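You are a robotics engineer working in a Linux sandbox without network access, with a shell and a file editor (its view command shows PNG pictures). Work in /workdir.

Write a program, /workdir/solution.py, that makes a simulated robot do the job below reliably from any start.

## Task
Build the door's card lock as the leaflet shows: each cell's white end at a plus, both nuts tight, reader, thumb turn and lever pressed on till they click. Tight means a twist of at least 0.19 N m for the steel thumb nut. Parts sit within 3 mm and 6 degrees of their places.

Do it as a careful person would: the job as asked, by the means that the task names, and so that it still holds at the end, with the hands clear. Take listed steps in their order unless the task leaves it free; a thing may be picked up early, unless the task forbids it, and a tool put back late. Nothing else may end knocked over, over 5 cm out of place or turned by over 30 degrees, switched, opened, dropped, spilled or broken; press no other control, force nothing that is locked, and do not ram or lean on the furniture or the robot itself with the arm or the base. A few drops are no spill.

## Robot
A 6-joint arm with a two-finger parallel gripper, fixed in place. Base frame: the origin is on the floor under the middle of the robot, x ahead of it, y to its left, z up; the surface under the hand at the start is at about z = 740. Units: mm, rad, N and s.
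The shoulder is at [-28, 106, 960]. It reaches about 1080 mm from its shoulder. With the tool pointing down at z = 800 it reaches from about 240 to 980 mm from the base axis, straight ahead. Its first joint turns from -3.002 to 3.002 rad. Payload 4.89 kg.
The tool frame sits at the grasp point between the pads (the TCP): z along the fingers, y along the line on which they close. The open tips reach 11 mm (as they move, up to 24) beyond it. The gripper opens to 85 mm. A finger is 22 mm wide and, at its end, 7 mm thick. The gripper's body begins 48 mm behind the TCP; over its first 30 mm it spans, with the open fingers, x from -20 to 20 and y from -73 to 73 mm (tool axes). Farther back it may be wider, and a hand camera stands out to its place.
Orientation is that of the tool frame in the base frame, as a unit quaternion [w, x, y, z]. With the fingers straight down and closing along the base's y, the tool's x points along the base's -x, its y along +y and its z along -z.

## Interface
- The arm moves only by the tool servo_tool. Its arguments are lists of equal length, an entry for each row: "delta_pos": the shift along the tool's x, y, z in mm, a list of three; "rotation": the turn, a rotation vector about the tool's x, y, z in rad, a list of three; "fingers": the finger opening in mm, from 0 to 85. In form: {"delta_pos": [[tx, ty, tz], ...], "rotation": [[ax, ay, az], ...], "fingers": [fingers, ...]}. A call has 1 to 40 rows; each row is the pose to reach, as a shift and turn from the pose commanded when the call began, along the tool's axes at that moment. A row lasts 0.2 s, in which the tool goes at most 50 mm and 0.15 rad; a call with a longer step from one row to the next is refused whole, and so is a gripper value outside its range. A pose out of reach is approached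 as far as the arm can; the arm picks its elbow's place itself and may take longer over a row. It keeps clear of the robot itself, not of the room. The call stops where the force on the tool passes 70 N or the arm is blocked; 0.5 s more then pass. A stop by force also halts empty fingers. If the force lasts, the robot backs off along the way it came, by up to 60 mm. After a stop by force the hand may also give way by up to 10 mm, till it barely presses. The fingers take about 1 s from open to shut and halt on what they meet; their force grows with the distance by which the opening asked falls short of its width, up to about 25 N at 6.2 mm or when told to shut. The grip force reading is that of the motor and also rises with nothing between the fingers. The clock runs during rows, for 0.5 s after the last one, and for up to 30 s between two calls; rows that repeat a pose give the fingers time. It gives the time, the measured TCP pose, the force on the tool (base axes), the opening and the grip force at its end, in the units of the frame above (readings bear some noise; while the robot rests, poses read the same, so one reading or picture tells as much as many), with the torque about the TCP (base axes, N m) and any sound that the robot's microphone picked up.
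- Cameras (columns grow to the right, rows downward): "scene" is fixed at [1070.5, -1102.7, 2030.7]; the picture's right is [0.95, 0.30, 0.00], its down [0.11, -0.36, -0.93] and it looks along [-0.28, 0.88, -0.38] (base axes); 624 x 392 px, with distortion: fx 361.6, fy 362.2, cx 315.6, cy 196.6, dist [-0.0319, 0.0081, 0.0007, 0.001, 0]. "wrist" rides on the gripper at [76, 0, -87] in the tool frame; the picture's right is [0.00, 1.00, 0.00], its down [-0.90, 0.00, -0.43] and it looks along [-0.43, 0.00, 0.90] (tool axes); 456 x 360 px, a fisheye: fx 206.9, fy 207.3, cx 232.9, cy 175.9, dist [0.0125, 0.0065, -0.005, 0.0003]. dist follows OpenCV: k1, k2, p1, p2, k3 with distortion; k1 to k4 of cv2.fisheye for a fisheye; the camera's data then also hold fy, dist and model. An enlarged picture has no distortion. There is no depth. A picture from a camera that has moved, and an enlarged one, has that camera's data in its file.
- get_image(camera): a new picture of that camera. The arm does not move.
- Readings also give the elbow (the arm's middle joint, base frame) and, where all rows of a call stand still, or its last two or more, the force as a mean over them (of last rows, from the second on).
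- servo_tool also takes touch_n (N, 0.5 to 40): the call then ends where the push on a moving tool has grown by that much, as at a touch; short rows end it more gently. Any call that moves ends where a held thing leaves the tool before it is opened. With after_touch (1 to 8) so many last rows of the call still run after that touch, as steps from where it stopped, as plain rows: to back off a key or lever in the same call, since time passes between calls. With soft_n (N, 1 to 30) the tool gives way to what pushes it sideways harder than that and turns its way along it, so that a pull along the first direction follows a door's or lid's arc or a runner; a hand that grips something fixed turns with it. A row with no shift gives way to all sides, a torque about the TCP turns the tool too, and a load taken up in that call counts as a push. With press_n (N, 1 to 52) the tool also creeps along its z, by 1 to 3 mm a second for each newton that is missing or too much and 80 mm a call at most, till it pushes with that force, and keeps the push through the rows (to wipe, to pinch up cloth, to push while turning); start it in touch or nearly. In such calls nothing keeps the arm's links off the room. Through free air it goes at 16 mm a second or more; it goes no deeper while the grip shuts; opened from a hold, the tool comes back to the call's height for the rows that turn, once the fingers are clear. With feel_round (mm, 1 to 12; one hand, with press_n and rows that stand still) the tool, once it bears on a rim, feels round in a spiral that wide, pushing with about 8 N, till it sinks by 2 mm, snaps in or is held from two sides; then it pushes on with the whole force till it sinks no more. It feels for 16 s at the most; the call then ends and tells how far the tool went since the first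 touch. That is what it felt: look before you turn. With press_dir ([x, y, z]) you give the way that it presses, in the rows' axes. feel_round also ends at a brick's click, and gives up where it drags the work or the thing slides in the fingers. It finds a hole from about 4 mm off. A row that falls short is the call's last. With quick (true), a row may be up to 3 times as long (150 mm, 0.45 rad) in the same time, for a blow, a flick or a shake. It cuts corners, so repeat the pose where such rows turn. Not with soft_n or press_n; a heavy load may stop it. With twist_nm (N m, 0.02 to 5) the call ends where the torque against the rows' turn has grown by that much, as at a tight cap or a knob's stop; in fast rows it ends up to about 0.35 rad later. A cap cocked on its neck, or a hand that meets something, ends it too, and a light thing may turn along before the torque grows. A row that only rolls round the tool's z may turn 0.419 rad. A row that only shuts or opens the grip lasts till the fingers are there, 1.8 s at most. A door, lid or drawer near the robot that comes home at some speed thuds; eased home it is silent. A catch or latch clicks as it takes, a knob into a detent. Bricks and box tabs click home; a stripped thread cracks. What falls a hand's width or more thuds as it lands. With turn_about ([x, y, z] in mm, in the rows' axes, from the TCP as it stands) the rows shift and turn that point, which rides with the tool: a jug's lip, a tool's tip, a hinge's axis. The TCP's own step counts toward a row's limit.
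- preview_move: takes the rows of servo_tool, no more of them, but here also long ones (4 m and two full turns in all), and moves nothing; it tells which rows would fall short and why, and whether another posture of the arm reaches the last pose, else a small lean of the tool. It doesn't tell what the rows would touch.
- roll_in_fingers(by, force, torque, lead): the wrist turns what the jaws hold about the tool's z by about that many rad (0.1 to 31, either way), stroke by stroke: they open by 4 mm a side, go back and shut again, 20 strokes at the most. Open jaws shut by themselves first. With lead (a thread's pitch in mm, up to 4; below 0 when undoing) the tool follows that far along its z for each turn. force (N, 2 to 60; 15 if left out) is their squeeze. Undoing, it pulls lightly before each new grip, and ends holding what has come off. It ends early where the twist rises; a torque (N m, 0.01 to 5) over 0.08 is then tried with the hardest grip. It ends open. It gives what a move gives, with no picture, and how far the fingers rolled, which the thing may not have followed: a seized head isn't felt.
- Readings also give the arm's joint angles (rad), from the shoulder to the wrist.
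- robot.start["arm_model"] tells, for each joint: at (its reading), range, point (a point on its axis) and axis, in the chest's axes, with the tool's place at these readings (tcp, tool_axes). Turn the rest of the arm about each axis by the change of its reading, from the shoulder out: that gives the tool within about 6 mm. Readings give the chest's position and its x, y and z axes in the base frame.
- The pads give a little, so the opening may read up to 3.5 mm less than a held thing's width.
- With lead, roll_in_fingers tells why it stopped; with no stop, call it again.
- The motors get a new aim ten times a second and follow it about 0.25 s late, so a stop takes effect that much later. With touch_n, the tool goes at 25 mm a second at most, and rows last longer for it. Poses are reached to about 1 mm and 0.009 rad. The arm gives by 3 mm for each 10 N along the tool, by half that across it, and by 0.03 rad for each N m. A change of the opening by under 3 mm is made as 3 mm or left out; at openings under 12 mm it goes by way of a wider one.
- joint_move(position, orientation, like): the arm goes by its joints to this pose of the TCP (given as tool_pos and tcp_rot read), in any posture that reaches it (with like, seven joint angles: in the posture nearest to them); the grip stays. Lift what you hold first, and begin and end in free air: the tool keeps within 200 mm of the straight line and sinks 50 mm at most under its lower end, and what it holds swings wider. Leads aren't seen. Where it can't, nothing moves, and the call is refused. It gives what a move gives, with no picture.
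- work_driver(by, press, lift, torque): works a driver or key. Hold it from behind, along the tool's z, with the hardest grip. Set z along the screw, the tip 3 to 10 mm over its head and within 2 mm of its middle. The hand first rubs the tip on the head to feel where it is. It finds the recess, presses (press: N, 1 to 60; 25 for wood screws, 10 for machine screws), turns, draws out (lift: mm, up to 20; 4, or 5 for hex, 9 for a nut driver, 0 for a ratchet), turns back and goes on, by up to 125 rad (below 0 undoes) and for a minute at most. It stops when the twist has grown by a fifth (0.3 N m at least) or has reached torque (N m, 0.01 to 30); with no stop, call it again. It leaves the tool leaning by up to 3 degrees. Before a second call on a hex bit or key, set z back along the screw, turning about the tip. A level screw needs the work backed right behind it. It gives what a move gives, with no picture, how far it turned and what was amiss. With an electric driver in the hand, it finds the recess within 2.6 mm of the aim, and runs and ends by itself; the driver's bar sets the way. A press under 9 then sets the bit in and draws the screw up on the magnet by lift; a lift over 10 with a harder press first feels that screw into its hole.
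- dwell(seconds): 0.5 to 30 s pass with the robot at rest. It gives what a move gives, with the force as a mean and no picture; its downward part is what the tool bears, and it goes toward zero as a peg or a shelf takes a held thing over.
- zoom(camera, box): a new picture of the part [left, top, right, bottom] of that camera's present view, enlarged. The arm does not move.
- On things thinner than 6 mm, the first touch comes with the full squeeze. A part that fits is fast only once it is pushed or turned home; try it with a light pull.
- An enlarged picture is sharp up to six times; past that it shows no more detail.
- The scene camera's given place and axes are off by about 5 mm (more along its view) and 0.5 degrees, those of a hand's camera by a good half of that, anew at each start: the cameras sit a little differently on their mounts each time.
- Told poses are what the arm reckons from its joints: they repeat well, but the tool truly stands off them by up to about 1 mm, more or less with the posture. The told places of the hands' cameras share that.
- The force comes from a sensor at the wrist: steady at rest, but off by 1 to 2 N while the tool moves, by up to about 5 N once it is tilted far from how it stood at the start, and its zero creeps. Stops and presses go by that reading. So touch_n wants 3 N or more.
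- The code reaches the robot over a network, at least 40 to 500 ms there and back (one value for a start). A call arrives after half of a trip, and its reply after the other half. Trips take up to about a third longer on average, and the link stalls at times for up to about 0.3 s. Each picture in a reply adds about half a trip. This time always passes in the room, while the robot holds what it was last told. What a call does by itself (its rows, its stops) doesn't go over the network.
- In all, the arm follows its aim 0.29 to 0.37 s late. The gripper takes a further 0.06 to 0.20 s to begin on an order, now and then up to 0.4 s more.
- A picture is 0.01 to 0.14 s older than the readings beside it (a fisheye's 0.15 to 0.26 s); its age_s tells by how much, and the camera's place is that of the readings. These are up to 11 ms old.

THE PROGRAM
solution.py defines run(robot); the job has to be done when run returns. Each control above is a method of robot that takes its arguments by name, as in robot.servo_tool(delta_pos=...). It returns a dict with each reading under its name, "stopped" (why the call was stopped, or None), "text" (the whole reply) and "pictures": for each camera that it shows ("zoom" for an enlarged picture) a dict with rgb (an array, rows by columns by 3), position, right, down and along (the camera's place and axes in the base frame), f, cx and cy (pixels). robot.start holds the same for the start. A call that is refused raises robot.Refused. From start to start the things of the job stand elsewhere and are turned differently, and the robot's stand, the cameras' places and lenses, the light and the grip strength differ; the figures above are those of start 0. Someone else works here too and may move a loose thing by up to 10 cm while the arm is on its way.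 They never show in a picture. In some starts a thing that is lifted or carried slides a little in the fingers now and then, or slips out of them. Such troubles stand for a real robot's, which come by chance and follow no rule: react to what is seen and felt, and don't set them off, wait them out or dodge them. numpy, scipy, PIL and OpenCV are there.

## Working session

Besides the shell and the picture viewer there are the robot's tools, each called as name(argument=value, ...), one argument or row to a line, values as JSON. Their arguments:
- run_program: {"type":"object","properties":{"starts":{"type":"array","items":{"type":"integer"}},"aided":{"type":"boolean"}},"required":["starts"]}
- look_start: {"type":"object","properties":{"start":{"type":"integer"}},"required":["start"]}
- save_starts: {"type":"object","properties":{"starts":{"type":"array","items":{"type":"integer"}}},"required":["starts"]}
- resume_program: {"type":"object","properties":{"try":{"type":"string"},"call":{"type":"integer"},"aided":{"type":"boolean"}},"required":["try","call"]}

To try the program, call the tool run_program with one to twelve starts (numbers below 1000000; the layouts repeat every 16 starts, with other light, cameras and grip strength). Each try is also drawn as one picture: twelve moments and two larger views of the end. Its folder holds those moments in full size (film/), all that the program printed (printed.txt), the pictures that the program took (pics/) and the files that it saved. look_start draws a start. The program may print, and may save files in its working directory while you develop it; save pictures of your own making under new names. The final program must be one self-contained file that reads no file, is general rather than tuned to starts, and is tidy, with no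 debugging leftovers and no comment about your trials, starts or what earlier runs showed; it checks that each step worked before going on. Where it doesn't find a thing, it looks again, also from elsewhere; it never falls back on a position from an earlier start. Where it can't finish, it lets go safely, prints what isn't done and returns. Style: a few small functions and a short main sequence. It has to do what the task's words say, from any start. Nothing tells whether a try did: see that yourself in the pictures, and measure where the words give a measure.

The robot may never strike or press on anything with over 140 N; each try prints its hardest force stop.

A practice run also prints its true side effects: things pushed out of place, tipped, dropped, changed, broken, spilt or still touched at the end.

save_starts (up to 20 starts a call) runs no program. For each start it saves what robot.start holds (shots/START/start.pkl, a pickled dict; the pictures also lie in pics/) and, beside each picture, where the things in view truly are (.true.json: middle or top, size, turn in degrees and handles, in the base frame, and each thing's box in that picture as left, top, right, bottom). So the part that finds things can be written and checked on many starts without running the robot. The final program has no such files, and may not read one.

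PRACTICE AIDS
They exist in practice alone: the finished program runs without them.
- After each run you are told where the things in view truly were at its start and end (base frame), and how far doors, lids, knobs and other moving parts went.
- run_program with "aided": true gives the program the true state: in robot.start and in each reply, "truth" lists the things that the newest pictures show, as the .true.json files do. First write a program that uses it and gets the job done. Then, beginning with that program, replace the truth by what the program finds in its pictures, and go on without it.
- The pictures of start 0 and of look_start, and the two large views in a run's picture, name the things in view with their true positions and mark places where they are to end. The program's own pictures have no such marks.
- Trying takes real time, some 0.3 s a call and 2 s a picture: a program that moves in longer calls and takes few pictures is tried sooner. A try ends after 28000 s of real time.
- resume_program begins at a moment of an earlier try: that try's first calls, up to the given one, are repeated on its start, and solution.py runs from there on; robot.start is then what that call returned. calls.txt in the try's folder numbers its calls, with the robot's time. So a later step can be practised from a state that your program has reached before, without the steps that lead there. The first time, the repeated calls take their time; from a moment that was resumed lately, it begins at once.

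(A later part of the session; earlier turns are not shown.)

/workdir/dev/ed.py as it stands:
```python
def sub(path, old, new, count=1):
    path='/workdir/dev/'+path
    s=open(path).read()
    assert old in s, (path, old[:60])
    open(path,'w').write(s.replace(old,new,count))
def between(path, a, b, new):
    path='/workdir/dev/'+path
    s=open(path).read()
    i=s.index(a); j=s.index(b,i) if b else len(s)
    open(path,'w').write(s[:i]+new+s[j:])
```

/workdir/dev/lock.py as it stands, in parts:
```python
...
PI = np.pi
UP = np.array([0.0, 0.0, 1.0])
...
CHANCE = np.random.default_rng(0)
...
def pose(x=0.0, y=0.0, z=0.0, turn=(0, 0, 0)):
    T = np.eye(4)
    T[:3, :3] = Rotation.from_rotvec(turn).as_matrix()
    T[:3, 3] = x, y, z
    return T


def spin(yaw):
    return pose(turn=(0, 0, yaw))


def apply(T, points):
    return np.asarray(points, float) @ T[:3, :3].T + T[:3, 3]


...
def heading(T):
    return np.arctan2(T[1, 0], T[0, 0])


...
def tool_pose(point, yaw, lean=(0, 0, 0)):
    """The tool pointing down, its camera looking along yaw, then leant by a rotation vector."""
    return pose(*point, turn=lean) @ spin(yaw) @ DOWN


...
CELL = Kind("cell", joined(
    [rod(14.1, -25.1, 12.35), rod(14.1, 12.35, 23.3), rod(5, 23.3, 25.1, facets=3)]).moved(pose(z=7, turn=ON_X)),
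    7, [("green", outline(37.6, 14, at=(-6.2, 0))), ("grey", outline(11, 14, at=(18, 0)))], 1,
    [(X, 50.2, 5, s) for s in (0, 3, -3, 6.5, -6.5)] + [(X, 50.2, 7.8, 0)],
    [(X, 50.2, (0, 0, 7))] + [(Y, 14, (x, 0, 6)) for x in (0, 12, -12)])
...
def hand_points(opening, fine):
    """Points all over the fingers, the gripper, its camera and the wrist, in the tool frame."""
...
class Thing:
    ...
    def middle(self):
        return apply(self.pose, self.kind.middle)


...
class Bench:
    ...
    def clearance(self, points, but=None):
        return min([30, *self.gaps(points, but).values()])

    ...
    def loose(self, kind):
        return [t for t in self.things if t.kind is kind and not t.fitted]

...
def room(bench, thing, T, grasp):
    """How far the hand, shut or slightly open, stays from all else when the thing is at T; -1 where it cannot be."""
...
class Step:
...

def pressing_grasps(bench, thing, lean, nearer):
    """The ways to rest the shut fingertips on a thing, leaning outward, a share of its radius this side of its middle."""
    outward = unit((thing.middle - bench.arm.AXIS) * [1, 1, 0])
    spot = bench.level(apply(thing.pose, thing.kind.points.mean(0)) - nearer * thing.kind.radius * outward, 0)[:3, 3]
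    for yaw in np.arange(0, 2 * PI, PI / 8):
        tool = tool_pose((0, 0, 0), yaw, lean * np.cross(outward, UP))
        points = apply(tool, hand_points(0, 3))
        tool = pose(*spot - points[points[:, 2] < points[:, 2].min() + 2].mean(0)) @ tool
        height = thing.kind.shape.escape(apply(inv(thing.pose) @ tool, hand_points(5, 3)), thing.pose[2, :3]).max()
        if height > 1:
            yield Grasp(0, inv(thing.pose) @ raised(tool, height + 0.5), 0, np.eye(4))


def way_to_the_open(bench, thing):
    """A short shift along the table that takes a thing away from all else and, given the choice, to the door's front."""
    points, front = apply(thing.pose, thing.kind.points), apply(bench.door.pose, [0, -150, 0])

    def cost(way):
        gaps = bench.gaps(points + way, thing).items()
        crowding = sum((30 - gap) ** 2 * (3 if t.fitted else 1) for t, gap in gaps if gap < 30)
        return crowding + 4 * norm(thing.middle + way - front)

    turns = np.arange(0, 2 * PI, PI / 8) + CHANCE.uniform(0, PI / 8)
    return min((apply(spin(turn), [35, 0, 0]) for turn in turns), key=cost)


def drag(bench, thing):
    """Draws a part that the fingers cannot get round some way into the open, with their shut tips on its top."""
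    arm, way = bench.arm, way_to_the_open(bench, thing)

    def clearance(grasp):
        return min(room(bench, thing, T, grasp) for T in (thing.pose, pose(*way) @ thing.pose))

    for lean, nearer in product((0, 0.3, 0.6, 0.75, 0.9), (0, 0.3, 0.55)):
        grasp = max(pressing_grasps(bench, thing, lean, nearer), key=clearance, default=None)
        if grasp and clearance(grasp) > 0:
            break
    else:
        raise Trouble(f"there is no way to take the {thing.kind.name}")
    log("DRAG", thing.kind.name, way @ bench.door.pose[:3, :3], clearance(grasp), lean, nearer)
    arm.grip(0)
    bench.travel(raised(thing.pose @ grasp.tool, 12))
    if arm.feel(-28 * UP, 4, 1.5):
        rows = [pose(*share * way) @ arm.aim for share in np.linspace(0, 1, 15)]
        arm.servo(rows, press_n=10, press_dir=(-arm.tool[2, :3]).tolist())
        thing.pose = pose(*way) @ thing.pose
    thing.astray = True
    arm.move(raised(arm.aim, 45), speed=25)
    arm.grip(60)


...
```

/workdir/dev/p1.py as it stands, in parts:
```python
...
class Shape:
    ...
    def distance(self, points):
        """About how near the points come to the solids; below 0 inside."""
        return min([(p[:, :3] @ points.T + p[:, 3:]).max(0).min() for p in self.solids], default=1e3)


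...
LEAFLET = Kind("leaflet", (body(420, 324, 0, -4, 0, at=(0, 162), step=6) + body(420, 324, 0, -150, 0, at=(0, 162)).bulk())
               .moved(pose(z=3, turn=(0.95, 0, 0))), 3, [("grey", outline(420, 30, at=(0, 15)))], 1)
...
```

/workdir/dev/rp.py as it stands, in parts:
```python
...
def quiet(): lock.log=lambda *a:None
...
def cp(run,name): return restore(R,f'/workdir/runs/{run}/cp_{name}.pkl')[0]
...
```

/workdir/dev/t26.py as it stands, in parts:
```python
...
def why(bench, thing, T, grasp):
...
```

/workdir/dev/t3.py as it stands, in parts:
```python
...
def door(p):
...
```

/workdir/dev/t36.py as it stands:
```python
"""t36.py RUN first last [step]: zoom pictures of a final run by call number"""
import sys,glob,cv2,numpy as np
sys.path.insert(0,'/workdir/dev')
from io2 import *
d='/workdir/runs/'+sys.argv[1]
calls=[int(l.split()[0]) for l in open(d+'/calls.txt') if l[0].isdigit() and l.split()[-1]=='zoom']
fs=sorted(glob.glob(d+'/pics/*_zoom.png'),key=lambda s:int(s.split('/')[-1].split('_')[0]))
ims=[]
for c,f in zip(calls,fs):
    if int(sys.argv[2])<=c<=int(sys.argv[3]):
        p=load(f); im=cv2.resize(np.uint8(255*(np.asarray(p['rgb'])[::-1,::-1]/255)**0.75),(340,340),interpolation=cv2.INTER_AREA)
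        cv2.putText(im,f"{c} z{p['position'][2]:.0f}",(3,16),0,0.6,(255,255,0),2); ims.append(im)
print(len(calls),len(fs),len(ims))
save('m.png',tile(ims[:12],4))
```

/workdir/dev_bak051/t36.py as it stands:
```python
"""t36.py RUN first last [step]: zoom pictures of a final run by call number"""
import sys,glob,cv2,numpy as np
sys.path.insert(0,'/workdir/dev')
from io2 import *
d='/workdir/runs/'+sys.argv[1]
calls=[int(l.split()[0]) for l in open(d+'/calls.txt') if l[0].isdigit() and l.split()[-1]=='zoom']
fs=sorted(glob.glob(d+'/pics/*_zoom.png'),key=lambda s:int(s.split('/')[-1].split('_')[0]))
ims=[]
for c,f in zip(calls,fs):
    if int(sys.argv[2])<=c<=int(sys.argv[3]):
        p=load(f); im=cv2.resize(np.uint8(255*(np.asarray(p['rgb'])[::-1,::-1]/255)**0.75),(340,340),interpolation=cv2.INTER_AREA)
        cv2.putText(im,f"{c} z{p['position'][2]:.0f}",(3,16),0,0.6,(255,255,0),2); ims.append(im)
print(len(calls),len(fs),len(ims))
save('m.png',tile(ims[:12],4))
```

```bash
cd /workdir/dev && sed -n 175,306p p1.py
```

```text
    walls = [unit(np.cross(np.roll(low, -1, 0) - low, high - low)) for low, high in zip(rings, rings[1:])]
    faces = [-UP] + walls + [UP]
    edges = [edge_samples(ring, np.roll(ring, -1, 0), below, above, step)
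             for ring, below, above in zip(rings, faces, faces[1:])]
    edges.append(edge_samples(rings[0], rings[1], np.roll(walls[0], 1, 0), walls[0], step, r > 0))
    planes = [np.c_[wall, -(wall * ring).sum(1)] for wall, ring in zip(walls, rings)]
    return Shape(np.vstack(edges), [np.vstack(planes + [[0, 0, 1, -z1], [0, 0, -1, z0]])])


def rod(d, z0, z1, chamfer=0, at=(0, 0), facets=12):
    return body(d, d, d / 2, z0, z1, chamfer, at, facets)


def mark(a, b, r, z, at=(0, 0), step=0.7, facing=UP):
    """The rim of a hole or of a printed mark on a level face."""
    corners = np.insert(outline(a, b, r, at, 8), 2, z, 1)
    return Shape(edge_samples(corners, np.roll(corners, -1, 0), facing, facing, step))


def ring(d, z, at=(0, 0), facing=UP):
    return mark(d, d, d / 2, z, at, facing=facing)


def joined(shapes):
    return sum(shapes, Shape())


@dataclass(eq=False)
class Kind:
    """A kind of thing; its frame is under the middle of its foot."""
    name: str
    shape: Shape
    level: float              # height of the face by which it is searched
    patches: list             # (colour, outline) on that face
    symmetry: int             # ways round that count as the same
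    grips: list = ()          # to fit it: (closing direction, width, height of the fingertips, shift to the side)
    pinches: list = ()        # to take it however it lies: (closing direction, width, point between the pads)
    lies: list = ()           # the turns that bring it to rest on another side
    reversible: bool = False  # upside down counts as the same
    stand: float = 0          # height of its foot over the table before it is fitted
    hollows: Shape = field(default_factory=Shape)  # holes and pockets that its solids leave out

    def __post_init__(self):
        self.points = self.shape.edges[::3, :3]
        low, high = self.shape.edges[:, :3].min(0), self.shape.edges[:, :3].max(0)
        self.middle, self.height, self.radius = (low + high) / 2, high[2], norm(high - low) / 2


SLOTS = (-27, -9, 9, 27)
PLUS_SIDE = (1, -1, 1, -1)
STUDS, PINS = (-146, 146), ((-40, -19), (-16, 19))
HOLDER_AT, BOARD_AT, MOTOR_AT, LEVER_AT, TURN_AT = -92, -28, 12, 56, 106
X, Y = (0, 0, PI / 2), (0, 0, 0)  # turns that bring y onto a closing direction
OVER, ON_X, ON_Y = (PI, 0, 0), (0, PI / 2, 0), (PI / 2, 0, 0)

DOOR = Kind("door", joined(
    [body(316, 59, 0, -10, 0, step=2), body(350, 110, 0, -50, -10, step=3),
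     mark(77.2, 55.6, 0, 0, (HOLDER_AT, 0), 2), mark(25.2, 41.2, 0, 0, (MOTOR_AT, 0), 1.5),
     mark(8.6, 8.6, 0, 0, (LEVER_AT, 0)), mark(6.6, 6.6, 0, 0, (TURN_AT, 0)), body(22, 156, 0, -50, -42).bulk()]
    + [rod(8, 0, 3.2, 0, at, 4) + rod(4, 3.2, 11.2, 0.8, at, 3) for at in PINS]
    + [rod(10, 0, 16, 0, (u, 0), 4) + rod(6, 16, 32, 1, (u, 0), 4) for u in STUDS]),
    0, [("grey", outline(316, 59))], 1, stand=50, hollows=joined(
        body(a, b, 0, -7, 0, at=(u, 0), step=99)
        for a, b, u in ((77, 55, HOLDER_AT), (25, 41, MOTOR_AT), (9, 9, LEVER_AT), (7, 7, TURN_AT))))
LONG = Kind("long spindle", body(8, 8, 0, 0, 75, 1.2), 75, [("grey", outline(7, 7))], 4,
            [(X, 8, 34, 0)], [(X, 8, (0, 0, z)) for z in (48, 58)], [ON_X], True, 6)
SHORT = Kind("short spindle", body(6, 6, 0, 0, 62, 1), 62, [("yellow", outline(6, 6))], 4,
             [(X, 6, 34, 0)], [(X, 6, (0, 0, z)) for z in (44, 52)], [ON_X], True, 6)
MOTOR = Kind("clutch motor", body(24, 40, 1, 0, 18, facets=2) + body(14, 24, 0.6, 18, 20, facets=1),
             18, [("grey", outline(24, 40))], 2, [(Y, 40, 9, 0), (X, 24, 9, 0)],
             [(Y, 40, (0, 0, 10))] + [(X, 24, (0, y, 10)) for y in (0, 10, -10)], [OVER, ON_X, ON_Y])
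CASSETTE = Kind("spring cassette", joined(
    [rod(42, 0, 12, 0.5), mark(9, 9, 0, 12, step=0.4), mark(9, 9, 0, 0, step=0.4, facing=-UP)]),
    12, [("yellow", outline(42, 42, 21))], 4, [((0, 0, k * PI / 16), 42, 2, 0) for k in (1, -1, 3, -3)],
    [((0, 0, k * PI / 16), 42, (0, 0, 6)) for k in (1, -1, 3, -3)], [ON_X], True)
HOLDER = Kind("cell holder", joined(
    [Shape(body(76, 54.4, 0, 0, 10).edges), body(76, 54.4, 0, 0, 2.5).bulk()]
    + [mark(15.2, 51.6, 0, 10, (u, 0), 2) for u in SLOTS]
    + [body(2.8, 54.4, 0, 0, 10, at=(u, 0)).bulk() for u in (-36.6, -18, 0, 18, 36.6)]
    + [body(76, 1.4, 0, 0, 10, at=(0, v)).bulk() for v in (-26.5, 26.5)]
    + [mark(9, 1.9, 0, 3.3, (u, 18 * side)) for u in SLOTS for side in (1, -1)]
    + [mark(1.9, 9, 0, 3.3, (u, 18 * side)) for u, side in zip(SLOTS, PLUS_SIDE)]),
    10, [("grey", outline(76, 54.4))], 2, [(Y, 54.4, 4, 0)],
    [(Y, 54.4, (x, 0, 5.5)) for x in (0, 22, -22)] + [(X, 76, (0, y, 5.5)) for y in (0, 14, -14)], [OVER, ON_X, ON_Y])
BOARD = Kind("circuit board", joined(
    [body(40, 52, 0, 0, 1.6), body(16, 19.8, 0, 1.6, 11.6)]
    + [ring(5.2, 1.6, (12 * s, 19 * s)) + ring(5.2, 0, (12 * s, 19 * s), -UP)
       + body(10, 7, 0, 1.6, 3.1, at=(11 * s, -18.5 * s)) for s in (1, -1)]),
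    1.6, [("green", outline(40, 52))], 2, [(X, 16, 3.8, 0)],
    [(X, 16, (0, 0, 7)), (Y, 19.8, (0, 0, 7)), (Y, 52, (0, 0, 1))] + [(X, 40, (0, y, 1)) for y in (0, 12, -12)], [OVER])
CELL = Kind("cell", joined(
    [rod(14.1, -25.1, 12.35), rod(14.1, 12.35, 23.3), rod(5, 23.3, 25.1, facets=3)]).moved(pose(z=7, turn=ON_X)),
    7, [("green", outline(37.6, 14, at=(-6.2, 0))), ("grey", outline(11, 14, at=(18, 0)))], 1,
    [(X, 50.2, 5, s) for s in (0, 3, -3, 6.5, -6.5)] + [(X, 50.2, 7.8, 0)],
    [(X, 50.2, (0, 0, 7))] + [(Y, 14, (x, 0, 6)) for x in (0, 12, -12)])
COVER = Kind("lock cover", joined(
    [body(324.2, 66, 0, 0, 29, step=2), mark(67.7, 45.7, 3, 29, (HOLDER_AT, 0), 1.5),
     ring(13.5, 29, (LEVER_AT, 0)), ring(10.6, 29, (TURN_AT, 0))] + [ring(6.8, 29, (u, 0)) for u in STUDS]),
    29, [("grey", outline(324, 66))], 1, [(Y, 66, 6, 0)],
    [(Y, 66, (x, 0, z)) for x, z in ((0, 12), (0, 20), (0, 26), (16, 22), (-16, 22))])
NUT = Kind("thumb nut", rod(27, 4, 14, facets=3) + rod(16, 0, 4, facets=6) + ring(6.5, 14) + ring(6.5, 0, facing=-UP),
           14, [("grey", outline(27, 27, 13.5))], 12, [((0, 0, PI / 12), 26.5, 4, 0)],
           [((0, 0, PI / 12), 26.5, (0, 0, 9))], [OVER, ON_X])
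BUSH = Kind("nylon bush", rod(32, 0, 8) + ring(12.4, 8) + ring(12.4, 0, facing=-UP), 8, [("grey", outline(32, 32, 16))], 12,
            [(X, 32, 1.8, 0)], [(X, 32, (0, 0, 4.6))], [ON_X], True)
READER = Kind("card reader", joined(
    [body(78, 56, 6, 3, 14, 2, facets=4), body(67, 45, 3, 0, 3, facets=2)]
    + [ring(d + w, 14.3) for d in (10, 22, 34) for w in (-1.5, 1.5)]),
    14, [("grey", outline(78, 56, 6))], 2, [(Y, 56, 4.5, 0)],
    [(Y, 56, (x, 0, 7.5)) for x in (0, 20, -20)] + [(X, 78, (0, 0, 7.5))], [OVER, ON_X, ON_Y])
TURN = Kind("thumb turn", rod(24, 0, 14.3) + body(10, 32, 3, 14.3, 27.8, 1.5, facets=3) + mark(6.6, 6.6, 0, 0, facing=-UP),
            21, [("grey", outline(24, 28, 12))], 2, [(X, 10, 16, 0)],
            [(X, 10, (0, 0, 21)), (Y, 32, (0, 0, 21)), (X, 24, (0, 0, 7))], [OVER, ON_X, ON_Y])
LEVER = Kind("lever", joined(
    [rod(24, 0, 43, 1.5), body(18, 117, 5.8, 28.3, 41.7, 3, at=(0, -55.5), facets=3), mark(8.6, 8.6, 0, 0, facing=-UP)]),
    42, [("grey", outline(17, 125, 6, (0, -51)))], 1, [(X, 24, 16, 0)],
    [(X, 24, (0, 0, 20)), (X, 24, (0, 0, 30)), (Y, 24, (0, 0, 8)), (X, 18, (0, -35, 35))],
    [OVER, ON_X, (0, -PI / 2, 0), (0.7, 0, 0)], stand=30)
REST = Kind("cell rest", joined([body(136, 60, 0, 0, 3, step=2)] + [
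    body(3, 8, 0, 3, 9, at=at).bulk() for at in product(range(-63, 64, 18), (-20, 20))]),
    3, [("grey", outline(136, 60))], 2)
ON_RACK = {LONG: -45, SHORT: -2, LEVER: 44}
RACK = Kind("spindle block", joined(
    [body(124, 60, 0, 0, 30, step=2), body(8, 8, 0, 30, 56, at=(44, 0)).bulk(),
     body(18, 82, 0, 0, 3, at=(44, -71), step=2), body(18, 12, 0, 0, 57, at=(44, -104), step=2)]),
    30, [], 1, hollows=joined(body(9, 9, 0, 6, 56, at=(u, 0), step=99) for u in ON_RACK.values()))
LEAFLET = Kind("leaflet", (body(420, 324, 0, -4, 0, at=(0, 162), step=6) + body(420, 324, 0, -150, 0, at=(0, 162)).bulk())
               .moved(pose(z=3, turn=(0.95, 0, 0))), 3, [("grey", outline(420, 30, at=(0, 15)))], 1)
NEIGHBOURS = Kind("neighbours", joined(  # the other work to the left and right, which the hand keeps off
    [body(300, 800, 0, 0, 30, at=(-615, 0), step=9), body(300, 800, 0, 0, 200, at=(600, 0), step=9)]), 0, [], 1)
BEDS = {CELL: (HOLDER, REST), LEVER: (RACK,)}  # things whose edges run close beside those of what lies in them
```

```bash
cd /workdir && python dev/t36.py 054_start242 185 235
```

```text
108 108 20
```

View /workdir/pics/m.png

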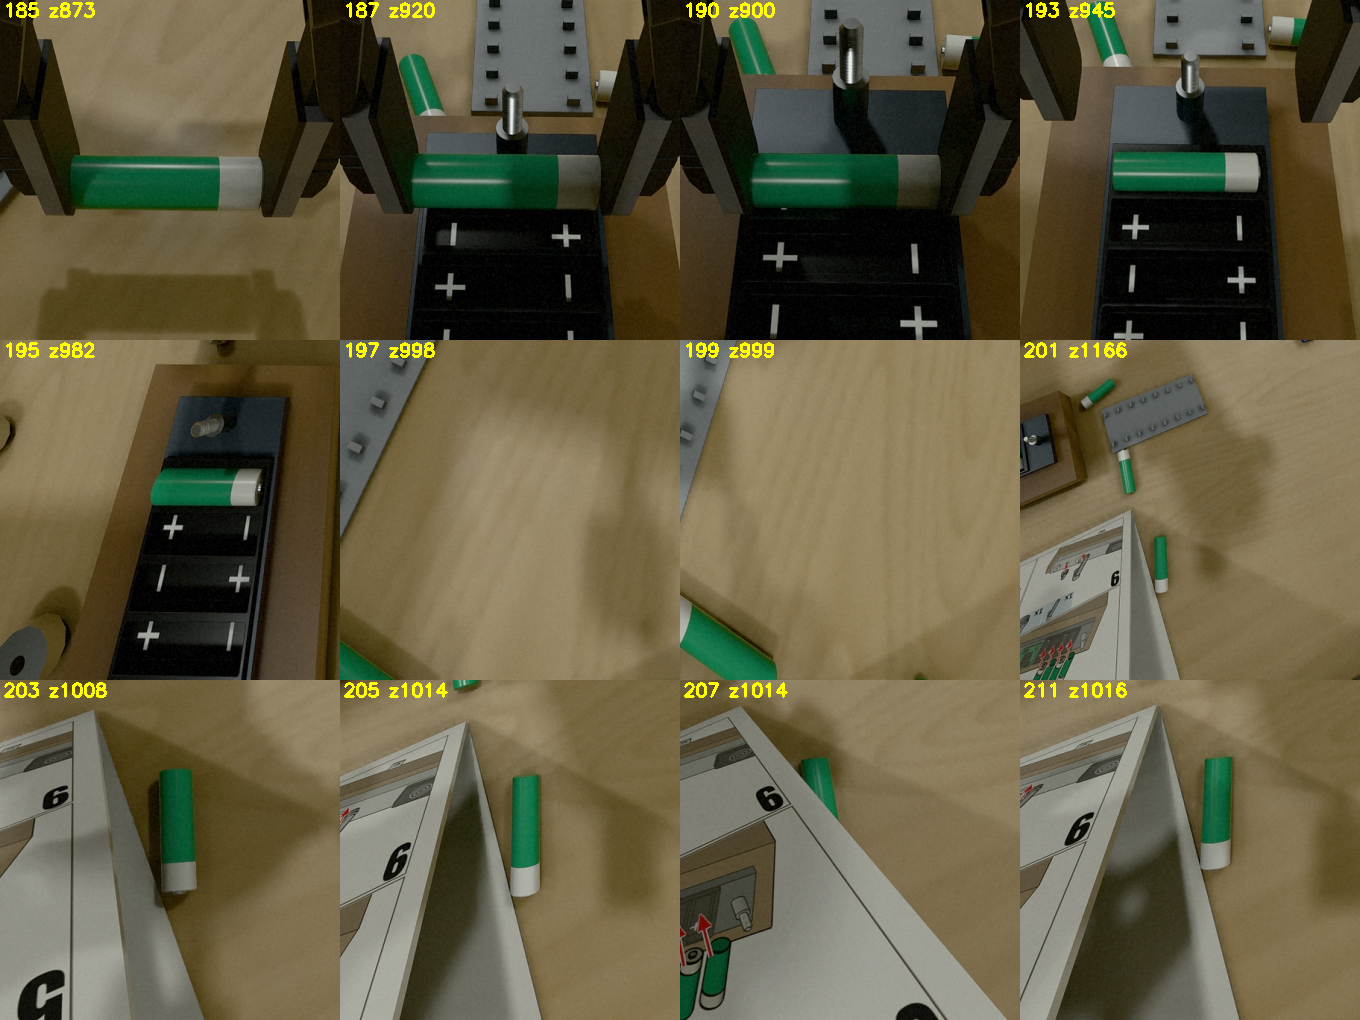

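```bash
cd /workdir && grep -H "^DRAG" runs/*/log.txt | cut -c1-150; for f in $(grep -l "^DRAG cell" runs/*/log.txt); do echo == $f; grep -v resid $f | grep -B2 -A6 "^DRAG cell" | cut -c1-170 | head -40; done
```

```text
runs/037_start53/log.txt:DRAG lock cover [  8.65 -33.91  -0.  ] 30
runs/037_start53/log.txt:DRAG card reader [24.6 24.9  0. ] 30
runs/037_start53/log.txt:DRAG nylon bush [-34.02  -8.24  -0.  ] 23.48
runs/043_start85/log.txt:DRAG cell holder [  8.61 -33.93  -0.  ] 2.12 0.75 0.30
runs/043_start85/log.txt:DRAG cell holder [ 13.86 -32.14  -0.  ] 0.95 0.75 0.30
runs/043_start85/log.txt:DRAG cell holder [ 10.93 -33.25  -0.  ] 11.02 0.75 0.30
runs/043_start85/log.txt:DRAG cell holder [  8.2  -34.03  -0.  ] 11.17 0.75 0.30
runs/043_start85/log.txt:DRAG cell holder [  7.36 -34.22  -0.  ] 11.12 0.75 0.30
runs/043_start85/log.txt:DRAG cell holder [ 10.97 -33.24  -0.  ] 11.04 0.75 0.30
runs/043_start85/log.txt:DRAG cell holder [ 11.51 -33.05  -0.  ] 11.10 0.75 0.30
runs/043_start85/log.txt:DRAG cell holder [  9.84 -33.59  -0.  ] 10.96 0.75 0.30
runs/043_start85/log.txt:DRAG cell holder [ 11.58 -33.03  -0.  ] 11.10 0.75 0.30
runs/043_start85/log.txt:DRAG cell holder [  4.05 -34.76  -0.  ] 11.11 0.75 0.30
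runs/043_start85/log.txt:DRAG cell holder [ 13.7  -32.21  -0.  ] 11.10 0.75 0.30
runs/043_start85/log.txt:DRAG cell holder [  9.06 -33.81  -0.  ] 11.03 0.75 0.30
runs/043_start85/log.txt:DRAG cell holder [  8.32 -34.    -0.  ] 11.14 0.75 0.30
runs/043_start85/log.txt:DRAG cell holder [ 13.3  -32.37  -0.  ] 11.08 0.75 0.30
runs/044_start85/log.txt:DRAG cell holder [  8.61 -33.93  -0.  ] 10.58 0.75 0.55
runs/044_start85/log.txt:DRAG cell holder [  0.51 -35.    -0.  ] 21.87 0.60 0.30
== runs/043_start85/log.txt
inspect cell holder 0.84 0.88 [-0.01 -0.05  0.03]
DRAG cell holder [  8.61 -33.93  -0.  ] 2.12 0.75 0.30
examine cell holder 0.87 [621.13 913.09 745.15] door [-295.96  220.38  -44.57] tilt 0.06
DRAG cell holder [ 13.86 -32.14  -0.  ] 0.95 0.75 0.30
examine cell holder 0.89 [620.87 911.58 744.89] door [-295.09  219.13  -44.83] tilt 0.08
DRAG cell holder [ 10.93 -33.25  -0.  ] 11.02 0.75 0.30
examine cell holder 0.88 [620.9  911.79 744.51] door [-295.21  219.3   -45.21] tilt 0.28
DRAG cell holder [  8.2  -34.03  -0.  ] 11.17 0.75 0.30
examine cell holder 0.90 [620.9  911.71 744.62] door [-295.16  219.24  -45.1 ] tilt 0.25
DRAG cell holder [  7.36 -34.22  -0.  ] 11.12 0.75 0.30
examine cell holder 0.89 [620.87 911.54 745.05] door [-295.06  219.1   -44.67] tilt 0.18
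DRAG cell holder [ 10.97 -33.24  -0.  ] 11.04 0.75 0.30
examine cell holder 0.88 [620.84 911.73 744.37] door [-295.21  219.22  -45.35] tilt 0.46
DRAG cell holder [ 11.51 -33.05  -0.  ] 11.10 0.75 0.30
examine cell holder 0.90 [621.02 911.58 744.6 ] door [-294.98  219.24  -45.12] tilt 0.32
DRAG cell holder [  9.84 -33.59  -0.  ] 10.96 0.75 0.30
examine cell holder 0.88 [620.81 911.57 745.  ] door [-295.11  219.08  -44.72] tilt 0.23
DRAG cell holder [ 11.58 -33.03  -0.  ] 11.10 0.75 0.30
examine cell holder 0.84 [620.77 911.54 745.05] door [-295.13  219.04  -44.67] tilt 0.08
DRAG cell holder [  4.05 -34.76  -0.  ] 11.11 0.75 0.30
examine cell holder 0.90 [620.95 911.73 744.43] door [-295.13  219.3   -45.29] tilt 0.31
DRAG cell holder [ 13.7  -32.21  -0.  ] 11.10 0.75 0.30
examine cell holder 0.87 [620.94 911.6  744.81] door [-295.05  219.19  -44.91] tilt 0.13
DRAG cell holder [  9.06 -33.81  -0.  ] 11.03 0.75 0.30
examine cell holder 0.86 [620.74 911.53 745.37] door [-295.15  219.    -44.35] tilt 0.15
DRAG cell holder [  8.32 -34.    -0.  ] 11.14 0.75 0.30
examine cell holder 0.88 [620.77 911.52 744.71] door [-295.11  219.02  -45.01] tilt 0.19
DRAG cell holder [ 13.3  -32.37  -0.  ] 11.08 0.75 0.30
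== runs/044_start85/log.txt
inspect cell holder 0.85 0.88 [0.29 0.02 0.02]
DRAG cell holder [  8.61 -33.93  -0.  ] 10.58 0.75 0.55
examine cell holder 0.89 [605.15 890.98 745.33] door [-291.67  193.45  -44.39] tilt 0.20
DRAG cell holder [  0.51 -35.    -0.  ] 21.87 0.60 0.30
examine cell holder 0.88 [582.21 865.93 744.55] door [-290.24  159.5   -45.18] tilt 0.47
SHIFT cell holder [-271.29  -76.65  -49.94]
grasp [29.02 -3.94  8.38] width 54.40 lean 0.66 then 0.65 rest 0.00 cost 14.64 open 69
pregrasp cell holder 0.80 [-0.07 -0.06  0.27] z 0.36 tilt 0.08
   grip 55.20 54.40 [-0.1, 0.7, 1.0] [-0.03  0.8  -0.13]
examine cell holder 0.87 [426.18 686.16 745.14] door [-273.85  -77.97  -44.6 ] tilt 0.31
```

```bash
cd /workdir && for f in runs/0[345]*_start*/log.txt; do s=${f#*start}; s=${s%/log.txt}; if [ $((s%16)) = 1 ]; then echo == $f; grep -v resid $f | grep -B5 "TROUBLE the cell is not in the fingers\|TROUBLE the fingers met something beside the cell" | cut -c1-190 | head -14; fi; done; cat runs/053_start225/printed.txt runs/054_start241/printed.txt
```

```text
== runs/034_start33/log.txt
== runs/035_start49/log.txt
== runs/038_start65/log.txt
cell: the cell is not in the fingers
cell: stopped in row 4: the held thing left the tool; the commanded pose is now the measured one
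The lock is built.
cell: the cell is not in the fingers
The lock is built.
```

```bash
cd /workdir && python dev/t36.py 054_start241 150 215 && grep -v resid runs/038_start65/log.txt | grep -A4 "inspect cell 0" | cut -c1-170 | head -40
```

```text
146 146 21
inspect cell 0.65 0.72 [-0.21 -0.62  0.  ]
   again 0.65 0.72 [-0.21 -0.62  0.  ]
grasp [ 4.21 -0.   26.79] width 50.20 lean 0.12 then 0.12 rest 0.00 cost 1.20 open 59
pregrasp cell 0.88 [-0.02  0.1   0.13] z 0.18 tilt 0.08
   grip 50.40 50.20 [1.1, 0.2, 0.9] [-0.07 -0.21 -0.31]
--
inspect cell 0.74 0.77 [ 0.21 -0.87  0.01]
grasp [ 4.21 -0.   26.79] width 50.20 lean 0.12 then 0.12 rest 0.00 cost 1.20 open 59
pregrasp cell 0.86 [ 0.32 -0.03  0.  ] z 0.06 tilt 0.03
   grip 50.40 50.20 [0.8, -0.2, 0.2] [-0.2  -0.35 -0.21]
   hold 0.76 0.73 [-0.23 -0.56  0.05] [ 0.14 -0.08  0.14] 50.40
--
inspect cell 0.71 0.76 [-0.1  -0.25 -0.  ]
SHIFT cell [-190.36 -168.66  -50.  ]
grasp [ 1.81 -0.   24.7 ] width 50.20 lean 0.26 then 0.26 rest 0.00 cost 3.31 open 59
pregrasp cell 0.86 [0.23 0.04 0.05] z 0.10 tilt 0.13
   grip 50.40 50.20 [0.8, -0.3, 0.6] [0.46 0.11 0.01]
--
inspect cell 0.64 0.66 [-1.26 -0.14 -0.01]
   again 0.64 0.66 [-1.26 -0.14 -0.01]
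SHIFT cell [-127.93 -196.6   -50.01]
grasp [ 2.63  0.   33.67] width 14 lean 0.65 then 0.65 rest 0.00 cost 6.69 open 23
pregrasp cell 0.82 [0.15 0.07 0.27] z 0.32 tilt 0.41
```

View /workdir/pics/m.png

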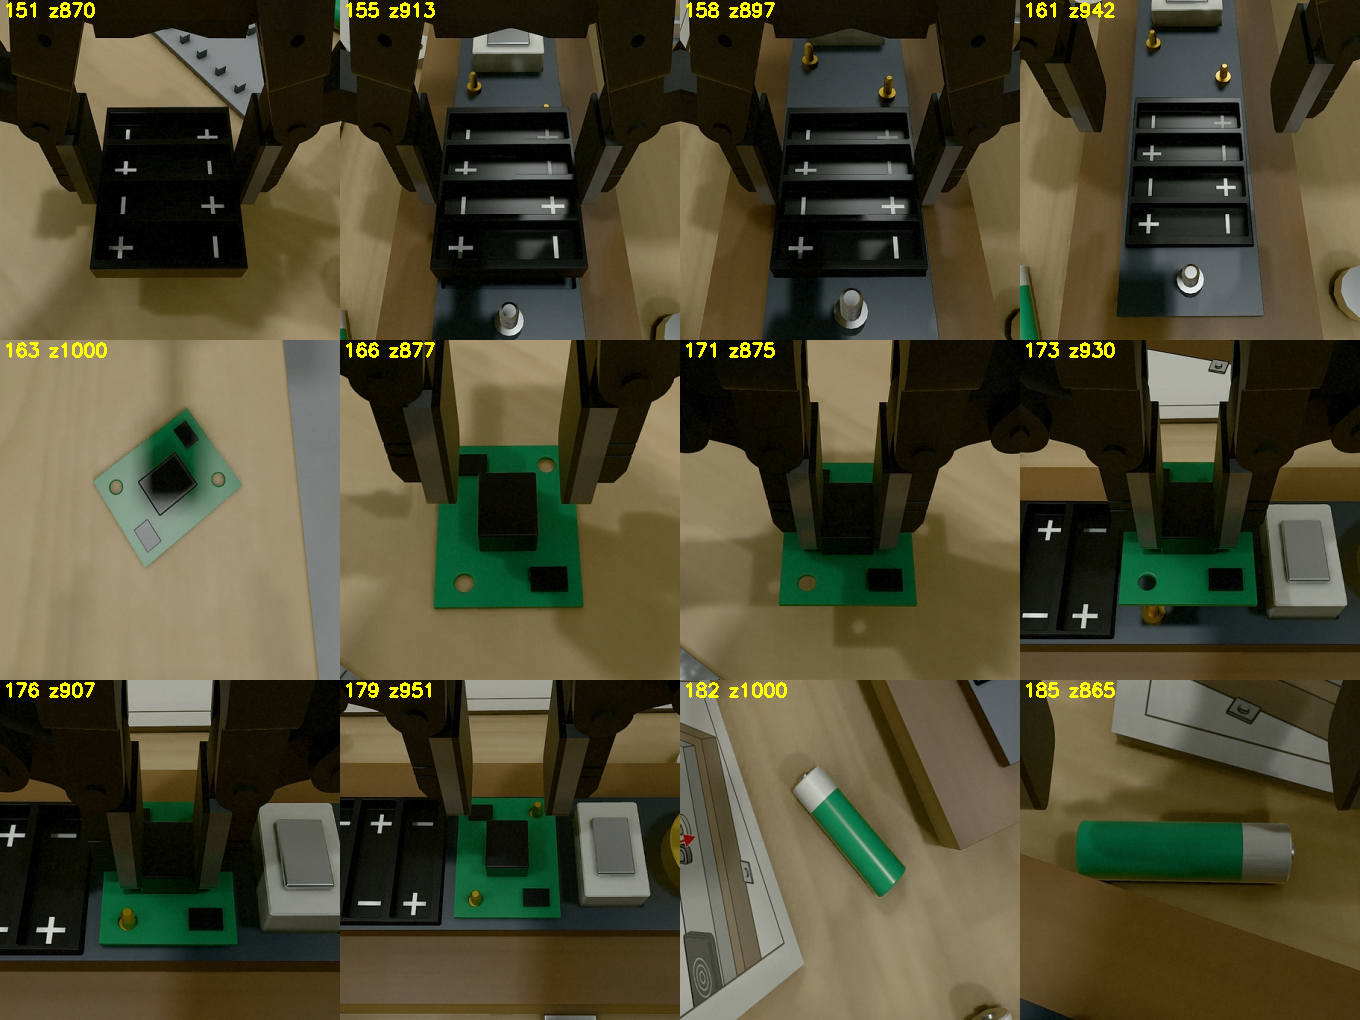

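```bash
cd /workdir && grep -v resid runs/038_start65/log.txt | grep -A14 "SHIFT cell \[-127" | cut -c1-170; python dev/t36.py 054_start241 238 330
```

```text
SHIFT cell [-127.93 -196.6   -50.01]
grasp [ 2.63  0.   33.67] width 14 lean 0.65 then 0.65 rest 0.00 cost 6.69 open 23
pregrasp cell 0.82 [0.15 0.07 0.27] z 0.32 tilt 0.41
   grip 14.10 14 [2.5, -0.8, 1.3] [-0.09  0.68 -0.47]
examine cell 0.73 [669.07 140.36 747.2 ] door [-130.64 -196.    -42.61] tilt 0.00
grasp [ 3.   -0.   25.94] width 50.20 lean 0.00 then 0.00 rest 0.00 cost 0.30 open 59
pregrasp cell 0.79 [-0.05 -0.   -0.06] z 0.15 tilt 0.09
   grip 50.40 50.20 [0.6, -0.1, 0.2] [ 0.35 -0.17 -0.02]
   hold 0.96 0.95 [-0.17 -0.45  0.17] [ 0.15 -0.06  0.19] 50.40
   hold 0.87 0.85 [-0.04 -0.    0.03] [-0.1  -0.02 -0.07] 50.40
   drift 0.86 [-0.14 -0.27  0.49] 0.01
   miss [ 0.59 -0.24 10.35] [0.08 0.05 0.27] [1.2, -0.3, 0.1] 905.60
   miss [ 0.39 -0.43  2.15] [0.08 0.05 0.27] [1.0, 0.0, 0.5] 908.30
   hold 0.89 0.85 [-0.03 -0.04  0.14] [-0.01 -0.02 -0.21] 50.40
   drift 0.71 [ 0.24 -0.39 -0.01] -0.02
146 146 29
```

View /workdir/pics/m.png

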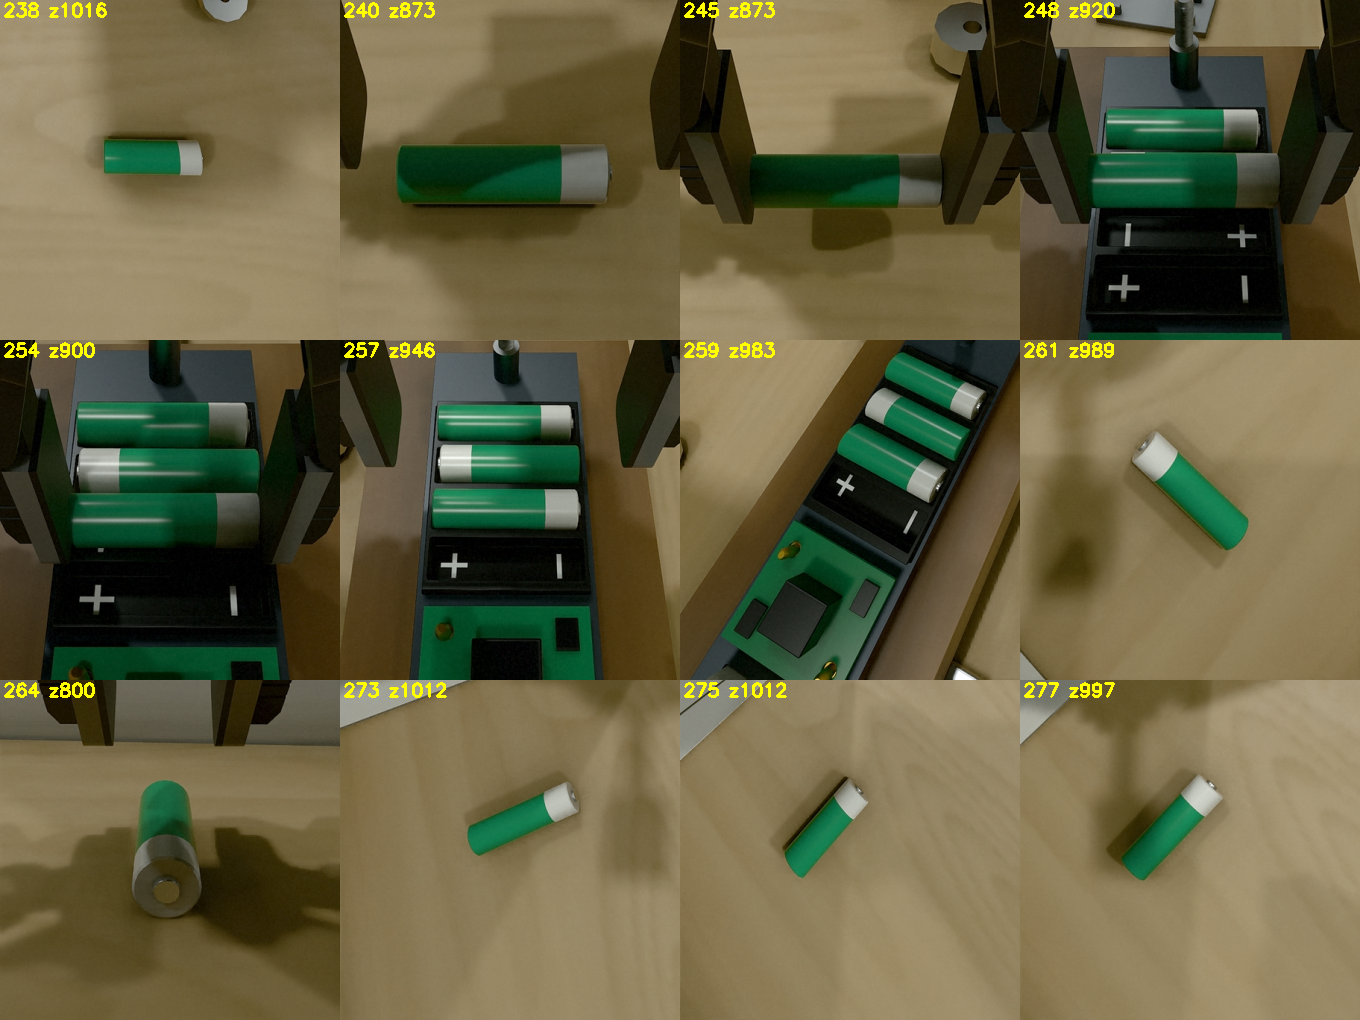

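```bash
cd /workdir && sed -n 236,300p runs/054_start241/calls.txt | awk '{printf "%s:%s:%s ",$1,$2,substr($4,1,4)}'
```

```text
236:585.7:zoom 237:588.7:serv 238:588.7:zoom 239:597.1:serv 240:597.2:zoom 241:598.8:serv 242:600.7:serv 243:602.8:serv 244:604.2:serv 245:604.3:zoom 246:610.4:serv 247:615.4:serv 248:615.5:zoom 249:617.1:serv 250:618.4:serv 251:619.7:serv 252:620.9:serv 253:623.1:serv 254:623.2:zoom 255:625.2:serv 256:626.9:serv 257:626.9:zoom 258:630.4:serv 259:630.4:zoom 260:634.5:serv 261:634.6:zoom 262:642.5:serv 263:647.6:serv 264:647.6:zoom 265:649.0:serv 266:651.3:serv 267:653.0:serv 268:654.5:serv 269:656.1:serv 270:657.4:serv 271:662.5:serv 272:666.8:serv 273:666.8:zoom 274:670.0:serv 275:670.0:zoom 276:672.8:serv 277:672.8:zoom 278:683.8:serv 279:688.3:serv 280:688.4:zoom 281:689.8:serv 282:692.1:serv 283:693.8:serv 284:695.6:serv 285:703.1:serv 286:709.9:serv 287:711.4:serv 288:713.1:serv 289:716.8:serv 290:716.9:zoom 291:719.8:serv 292:719.9:zoom 293:722.8:serv 294:722.9:zoom 295:732.9:serv 296:734.8:serv 297:734.8:zoom 298:736.3:serv 299:738.2:serv 300:740.0:serv 
```

```bash
cd /workdir && rm -rf dev_bak053 && cp -r dev dev_bak053 && cd dev && cat > ed54.py <<'E'
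from ed import *
sub('p6.py','''def pressing_grasps(bench, thing, lean, nearer):
    """The ways to rest the shut fingertips on a thing, leaning outward, a share of its radius this side of its middle."""
''','''def pressing_grasps(bench, thing, swing, lean, nearer):
    """The ways to rest the shut fingertips on a thing, a share of its radius this side of its middle.

    The hand leans outward from the robot, or in a direction swung to one side of that.
    """
''')
sub('p6.py','''        tool = tool_pose((0, 0, 0), yaw, lean * np.cross(outward, UP))
        points = apply(tool, hand_points(0, 3))''','''        tool = tool_pose((0, 0, 0), yaw, lean * np.cross(apply(spin(swing), outward), UP))
        points = apply(tool, hand_points(0, 3))''')
sub('p6.py','''    turns = np.arange(0, 2 * PI, PI / 8) + CHANCE.uniform(0, PI / 8)
''','''    turns = np.arange(0, 2 * PI, PI / 8) + CHANCE.uniform(0, PI / 8)
    if thing.kind is CELL:  # sideways it would roll from under the fingers
        turns = heading(thing.pose) + np.array([0, PI])
''')
sub('p6.py','''    for lean, nearer in product((0, 0.3, 0.6, 0.75, 0.9), (0, 0.3, 0.55)):
        grasp = max(pressing_grasps(bench, thing, lean, nearer), key=clearance, default=None)
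''','''    for stance in product((0, 0.5, -0.5, 1, -1), (0, 0.3, 0.6, 0.75, 0.9), (0, 0.3, 0.55)):
        grasp = max(pressing_grasps(bench, thing, *stance), key=clearance, default=None)
''')
sub('p6.py','clearance(grasp), lean, nearer)','clearance(grasp), stance)')
E
python ed54.py && cat p[0-9].py > lock.py && cat > t53.py <<'E'
from rp import *
from t26 import why
import collections
quiet()
b=cp('040_start82',7)
th=b.loose(CELL)[0]
th.pose=pose(631,763,740)@spin(np.radians(28))
way=way_to_the_open(b,th); print('way',way@b.door.pose[:3,:3])
t0=time.time()
for st in product((0,-0.5,-0.75,-1),(0.3,0.6,0.75,0.9),(0,0.3,0.55,0.8)):
        G=list(pressing_grasps(b,th,*st))
        c=[min(room(b,th,T,g) for T in (th.pose,pose(*way)@th.pose)) for g in G]
        if max(c,default=-9)>-1: 
            g=G[int(np.argmax(c))]; T=th.pose@g.tool
            P=apply(g.tool,hand_points(0,3)); low=P[P[:,2]<P[:,2].min()+2]
            print(st,len(G),round(max(c),1),'slope x,y',T[2,0].round(2),T[2,1].round(2),'low',low.min(0),low.max(0))
print(time.time()-t0)
E
python t53.py
```

```text
way [-10.2  -33.48   0.  ]
14.47697401046753
```

```bash
cd /workdir/dev && cat > t54.py <<'E'
from rp import *
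from t26 import why
quiet()
b=cp('040_start82',7)
th=b.loose(CELL)[0]
th.pose=pose(631,763,740)@spin(np.radians(28))
L=b.loose(LEAFLET)[0]
for st in product((0,-0.5,-0.75,-1),(0.6,0.75,0.9,1.05),(0.3,0.55,0.8)):
    res=[]
    for g in pressing_grasps(b,th,*st):
        w=why(b,th,th.pose,g)
        if w in('leaflet','ok'):
            H=np.vstack([hand_points(5,3),hand_points(0,3)]); P=apply(inv(L.pose)@th.pose@g.tool,H)
            ds=[L.kind.shape.distance(p[None]) for p in P[::3]]
            k=int(np.argmin(ds))*3
            res.append((round(float(L.kind.shape.distance(P)),1),H[k].round().tolist(),P[k].round().tolist()))
    print(st,max(res,default=None))
E
timeout 550 python t54.py; grep -n "def distance" -A14 p1.py
```

```text
(0, 0.6, 0.3) (-6.7, [15.0, -36.0, -20.0], [-203.0, 68.0, 75.0])
(0, 0.6, 0.55) (-7.6, [15.0, -36.0, -20.0], [-202.0, 62.0, 75.0])
(0, 0.6, 0.8) (-7.9, [15.0, -34.0, -12.0], [-202.0, 57.0, 67.0])
(0, 0.75, 0.3) (-9.3, [11.0, 18.0, -1.0], [-201.0, 50.0, 42.0])
(0, 0.75, 0.55) (-8.6, [0.0, -18.0, -1.0], [-202.0, 38.0, 38.0])
(0, 0.75, 0.8) (-6.4, [11.0, -18.0, 4.0], [-204.0, 48.0, 42.0])
(0, 0.9, 0.3) (-9.8, [11.0, 18.0, -1.0], [-201.0, 46.0, 40.0])
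(0, 0.9, 0.55) (-10.2, [11.0, 18.0, -1.0], [-200.0, 39.0, 39.0])
(0, 0.9, 0.8) (-10.5, [11.0, 18.0, 14.0], [-200.0, 45.0, 28.0])
(0, 1.05, 0.3) None
(0, 1.05, 0.55) None
(0, 1.05, 0.8) None
(-0.5, 0.6, 0.3) (-7.4, [11.0, 8.0, 22.0], [-203.0, 53.0, 22.0])
(-0.5, 0.6, 0.55) (-7.3, [11.0, -18.0, 19.0], [-203.0, 60.0, 34.0])
(-0.5, 0.6, 0.8) (-8.2, [11.0, -18.0, 19.0], [-202.0, 54.0, 34.0])
(-0.5, 0.75, 0.3) (-8.0, [11.0, 18.0, 14.0], [-203.0, 56.0, 36.0])
(-0.5, 0.75, 0.55) (-8.9, [11.0, 18.0, 14.0], [-202.0, 50.0, 36.0])
(-0.5, 0.75, 0.8) (-9.7, [11.0, 18.0, 14.0], [-202.0, 43.0, 36.0])
(-0.5, 0.9, 0.3) (-7.8, [11.0, 18.0, 14.0], [-204.0, 50.0, 32.0])
(-0.5, 0.9, 0.55) (-8.7, [11.0, 18.0, 14.0], [-203.0, 43.0, 31.0])
(-0.5, 0.9, 0.8) (-9.5, [11.0, 18.0, 14.0], [-202.0, 37.0, 30.0])
(-0.5, 1.05, 0.3) None
(-0.5, 1.05, 0.55) None
(-0.5, 1.05, 0.8) None
(-0.75, 0.6, 0.3) (-8.2, [11.0, 8.0, 22.0], [-203.0, 52.0, 24.0])
(-0.75, 0.6, 0.55) (-9.1, [11.0, 8.0, 22.0], [-202.0, 46.0, 22.0])
(-0.75, 0.6, 0.8) (-9.9, [11.0, 8.0, 22.0], [-201.0, 39.0, 18.0])
(-0.75, 0.75, 0.3) (-8.7, [11.0, 8.0, 22.0], [-203.0, 51.0, 25.0])
(-0.75, 0.75, 0.55) (-9.5, [11.0, 8.0, 22.0], [-202.0, 45.0, 22.0])
(-0.75, 0.75, 0.8) (-10.4, [11.0, 8.0, 22.0], [-201.0, 38.0, 17.0])
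(-0.75, 0.9, 0.3) (-7.4, [11.0, 15.0, 19.0], [-204.0, 49.0, 28.0])
(-0.75, 0.9, 0.55) (-8.2, [11.0, 15.0, 19.0], [-203.0, 43.0, 27.0])
(-0.75, 0.9, 0.8) (-9.1, [11.0, 15.0, 19.0], [-202.0, 36.0, 25.0])
(-0.75, 1.05, 0.3) None
(-0.75, 1.05, 0.55) None
(-0.75, 1.05, 0.8) None
(-1, 0.6, 0.3) (-8.5, [11.0, 8.0, 22.0], [-203.0, 51.0, 25.0])
(-1, 0.6, 0.55) (-9.4, [11.0, 8.0, 22.0], [-202.0, 45.0, 23.0])
(-1, 0.6, 0.8) (-10.2, [11.0, 8.0, 22.0], [-201.0, 38.0, 19.0])
(-1, 0.75, 0.3) (-7.7, [11.0, 8.0, 22.0], [-204.0, 51.0, 27.0])
(-1, 0.75, 0.55) (-8.6, [11.0, 15.0, 19.0], [-202.0, 40.0, 28.0])
(-1, 0.75, 0.8) (-9.4, [11.0, 8.0, 22.0], [-202.0, 38.0, 21.0])
(-1, 0.9, 0.3) (-6.3, [11.0, 15.0, 19.0], [-205.0, 47.0, 30.0])
(-1, 0.9, 0.55) (-7.1, [11.0, 15.0, 19.0], [-204.0, 40.0, 29.0])
(-1, 0.9, 0.8) (-8.0, [11.0, 15.0, 19.0], [-203.0, 33.0, 28.0])
(-1, 1.05, 0.3) (-4.0, [11.0, 15.0, 19.0], [-207.0, 48.0, 32.0])
(-1, 1.05, 0.55) (-4.9, [11.0, 15.0, 19.0], [-206.0, 41.0, 30.0])
(-1, 1.05, 0.8) (-5.8, [11.0, 15.0, 19.0], [-206.0, 34.0, 29.0])
146:    def distance(self, points):
147-        """About how near the points come to the solids; below 0 inside."""
148-        return min([(p[:, :3] @ points.T + p[:, 3:]).max(0).min() for p in self.solids], default=1e3)
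149-
150-
151-def outline(a, b, r=0, at=(0, 0), facets=12):
152-    """The corners, anticlockwise, of an a x b rectangle rounded by r."""
153-    r = min(r, a / 2, b / 2)
154-    arcs = []
155-    for k, sign in enumerate([(1, 1), (-1, 1), (-1, -1), (1, -1)]):
156-        t = (k + np.linspace(0, 1, facets + 1)) * PI / 2
157-        arcs.append(np.multiply(sign, [a / 2 - r, b / 2 - r]) + r * np.c_[np.cos(t), np.sin(t)])
158-    corners = np.vstack(arcs)
159-    return corners[norm(corners - np.roll(corners, 1, 0), axis=1) > 1e-6] + at
160-
```

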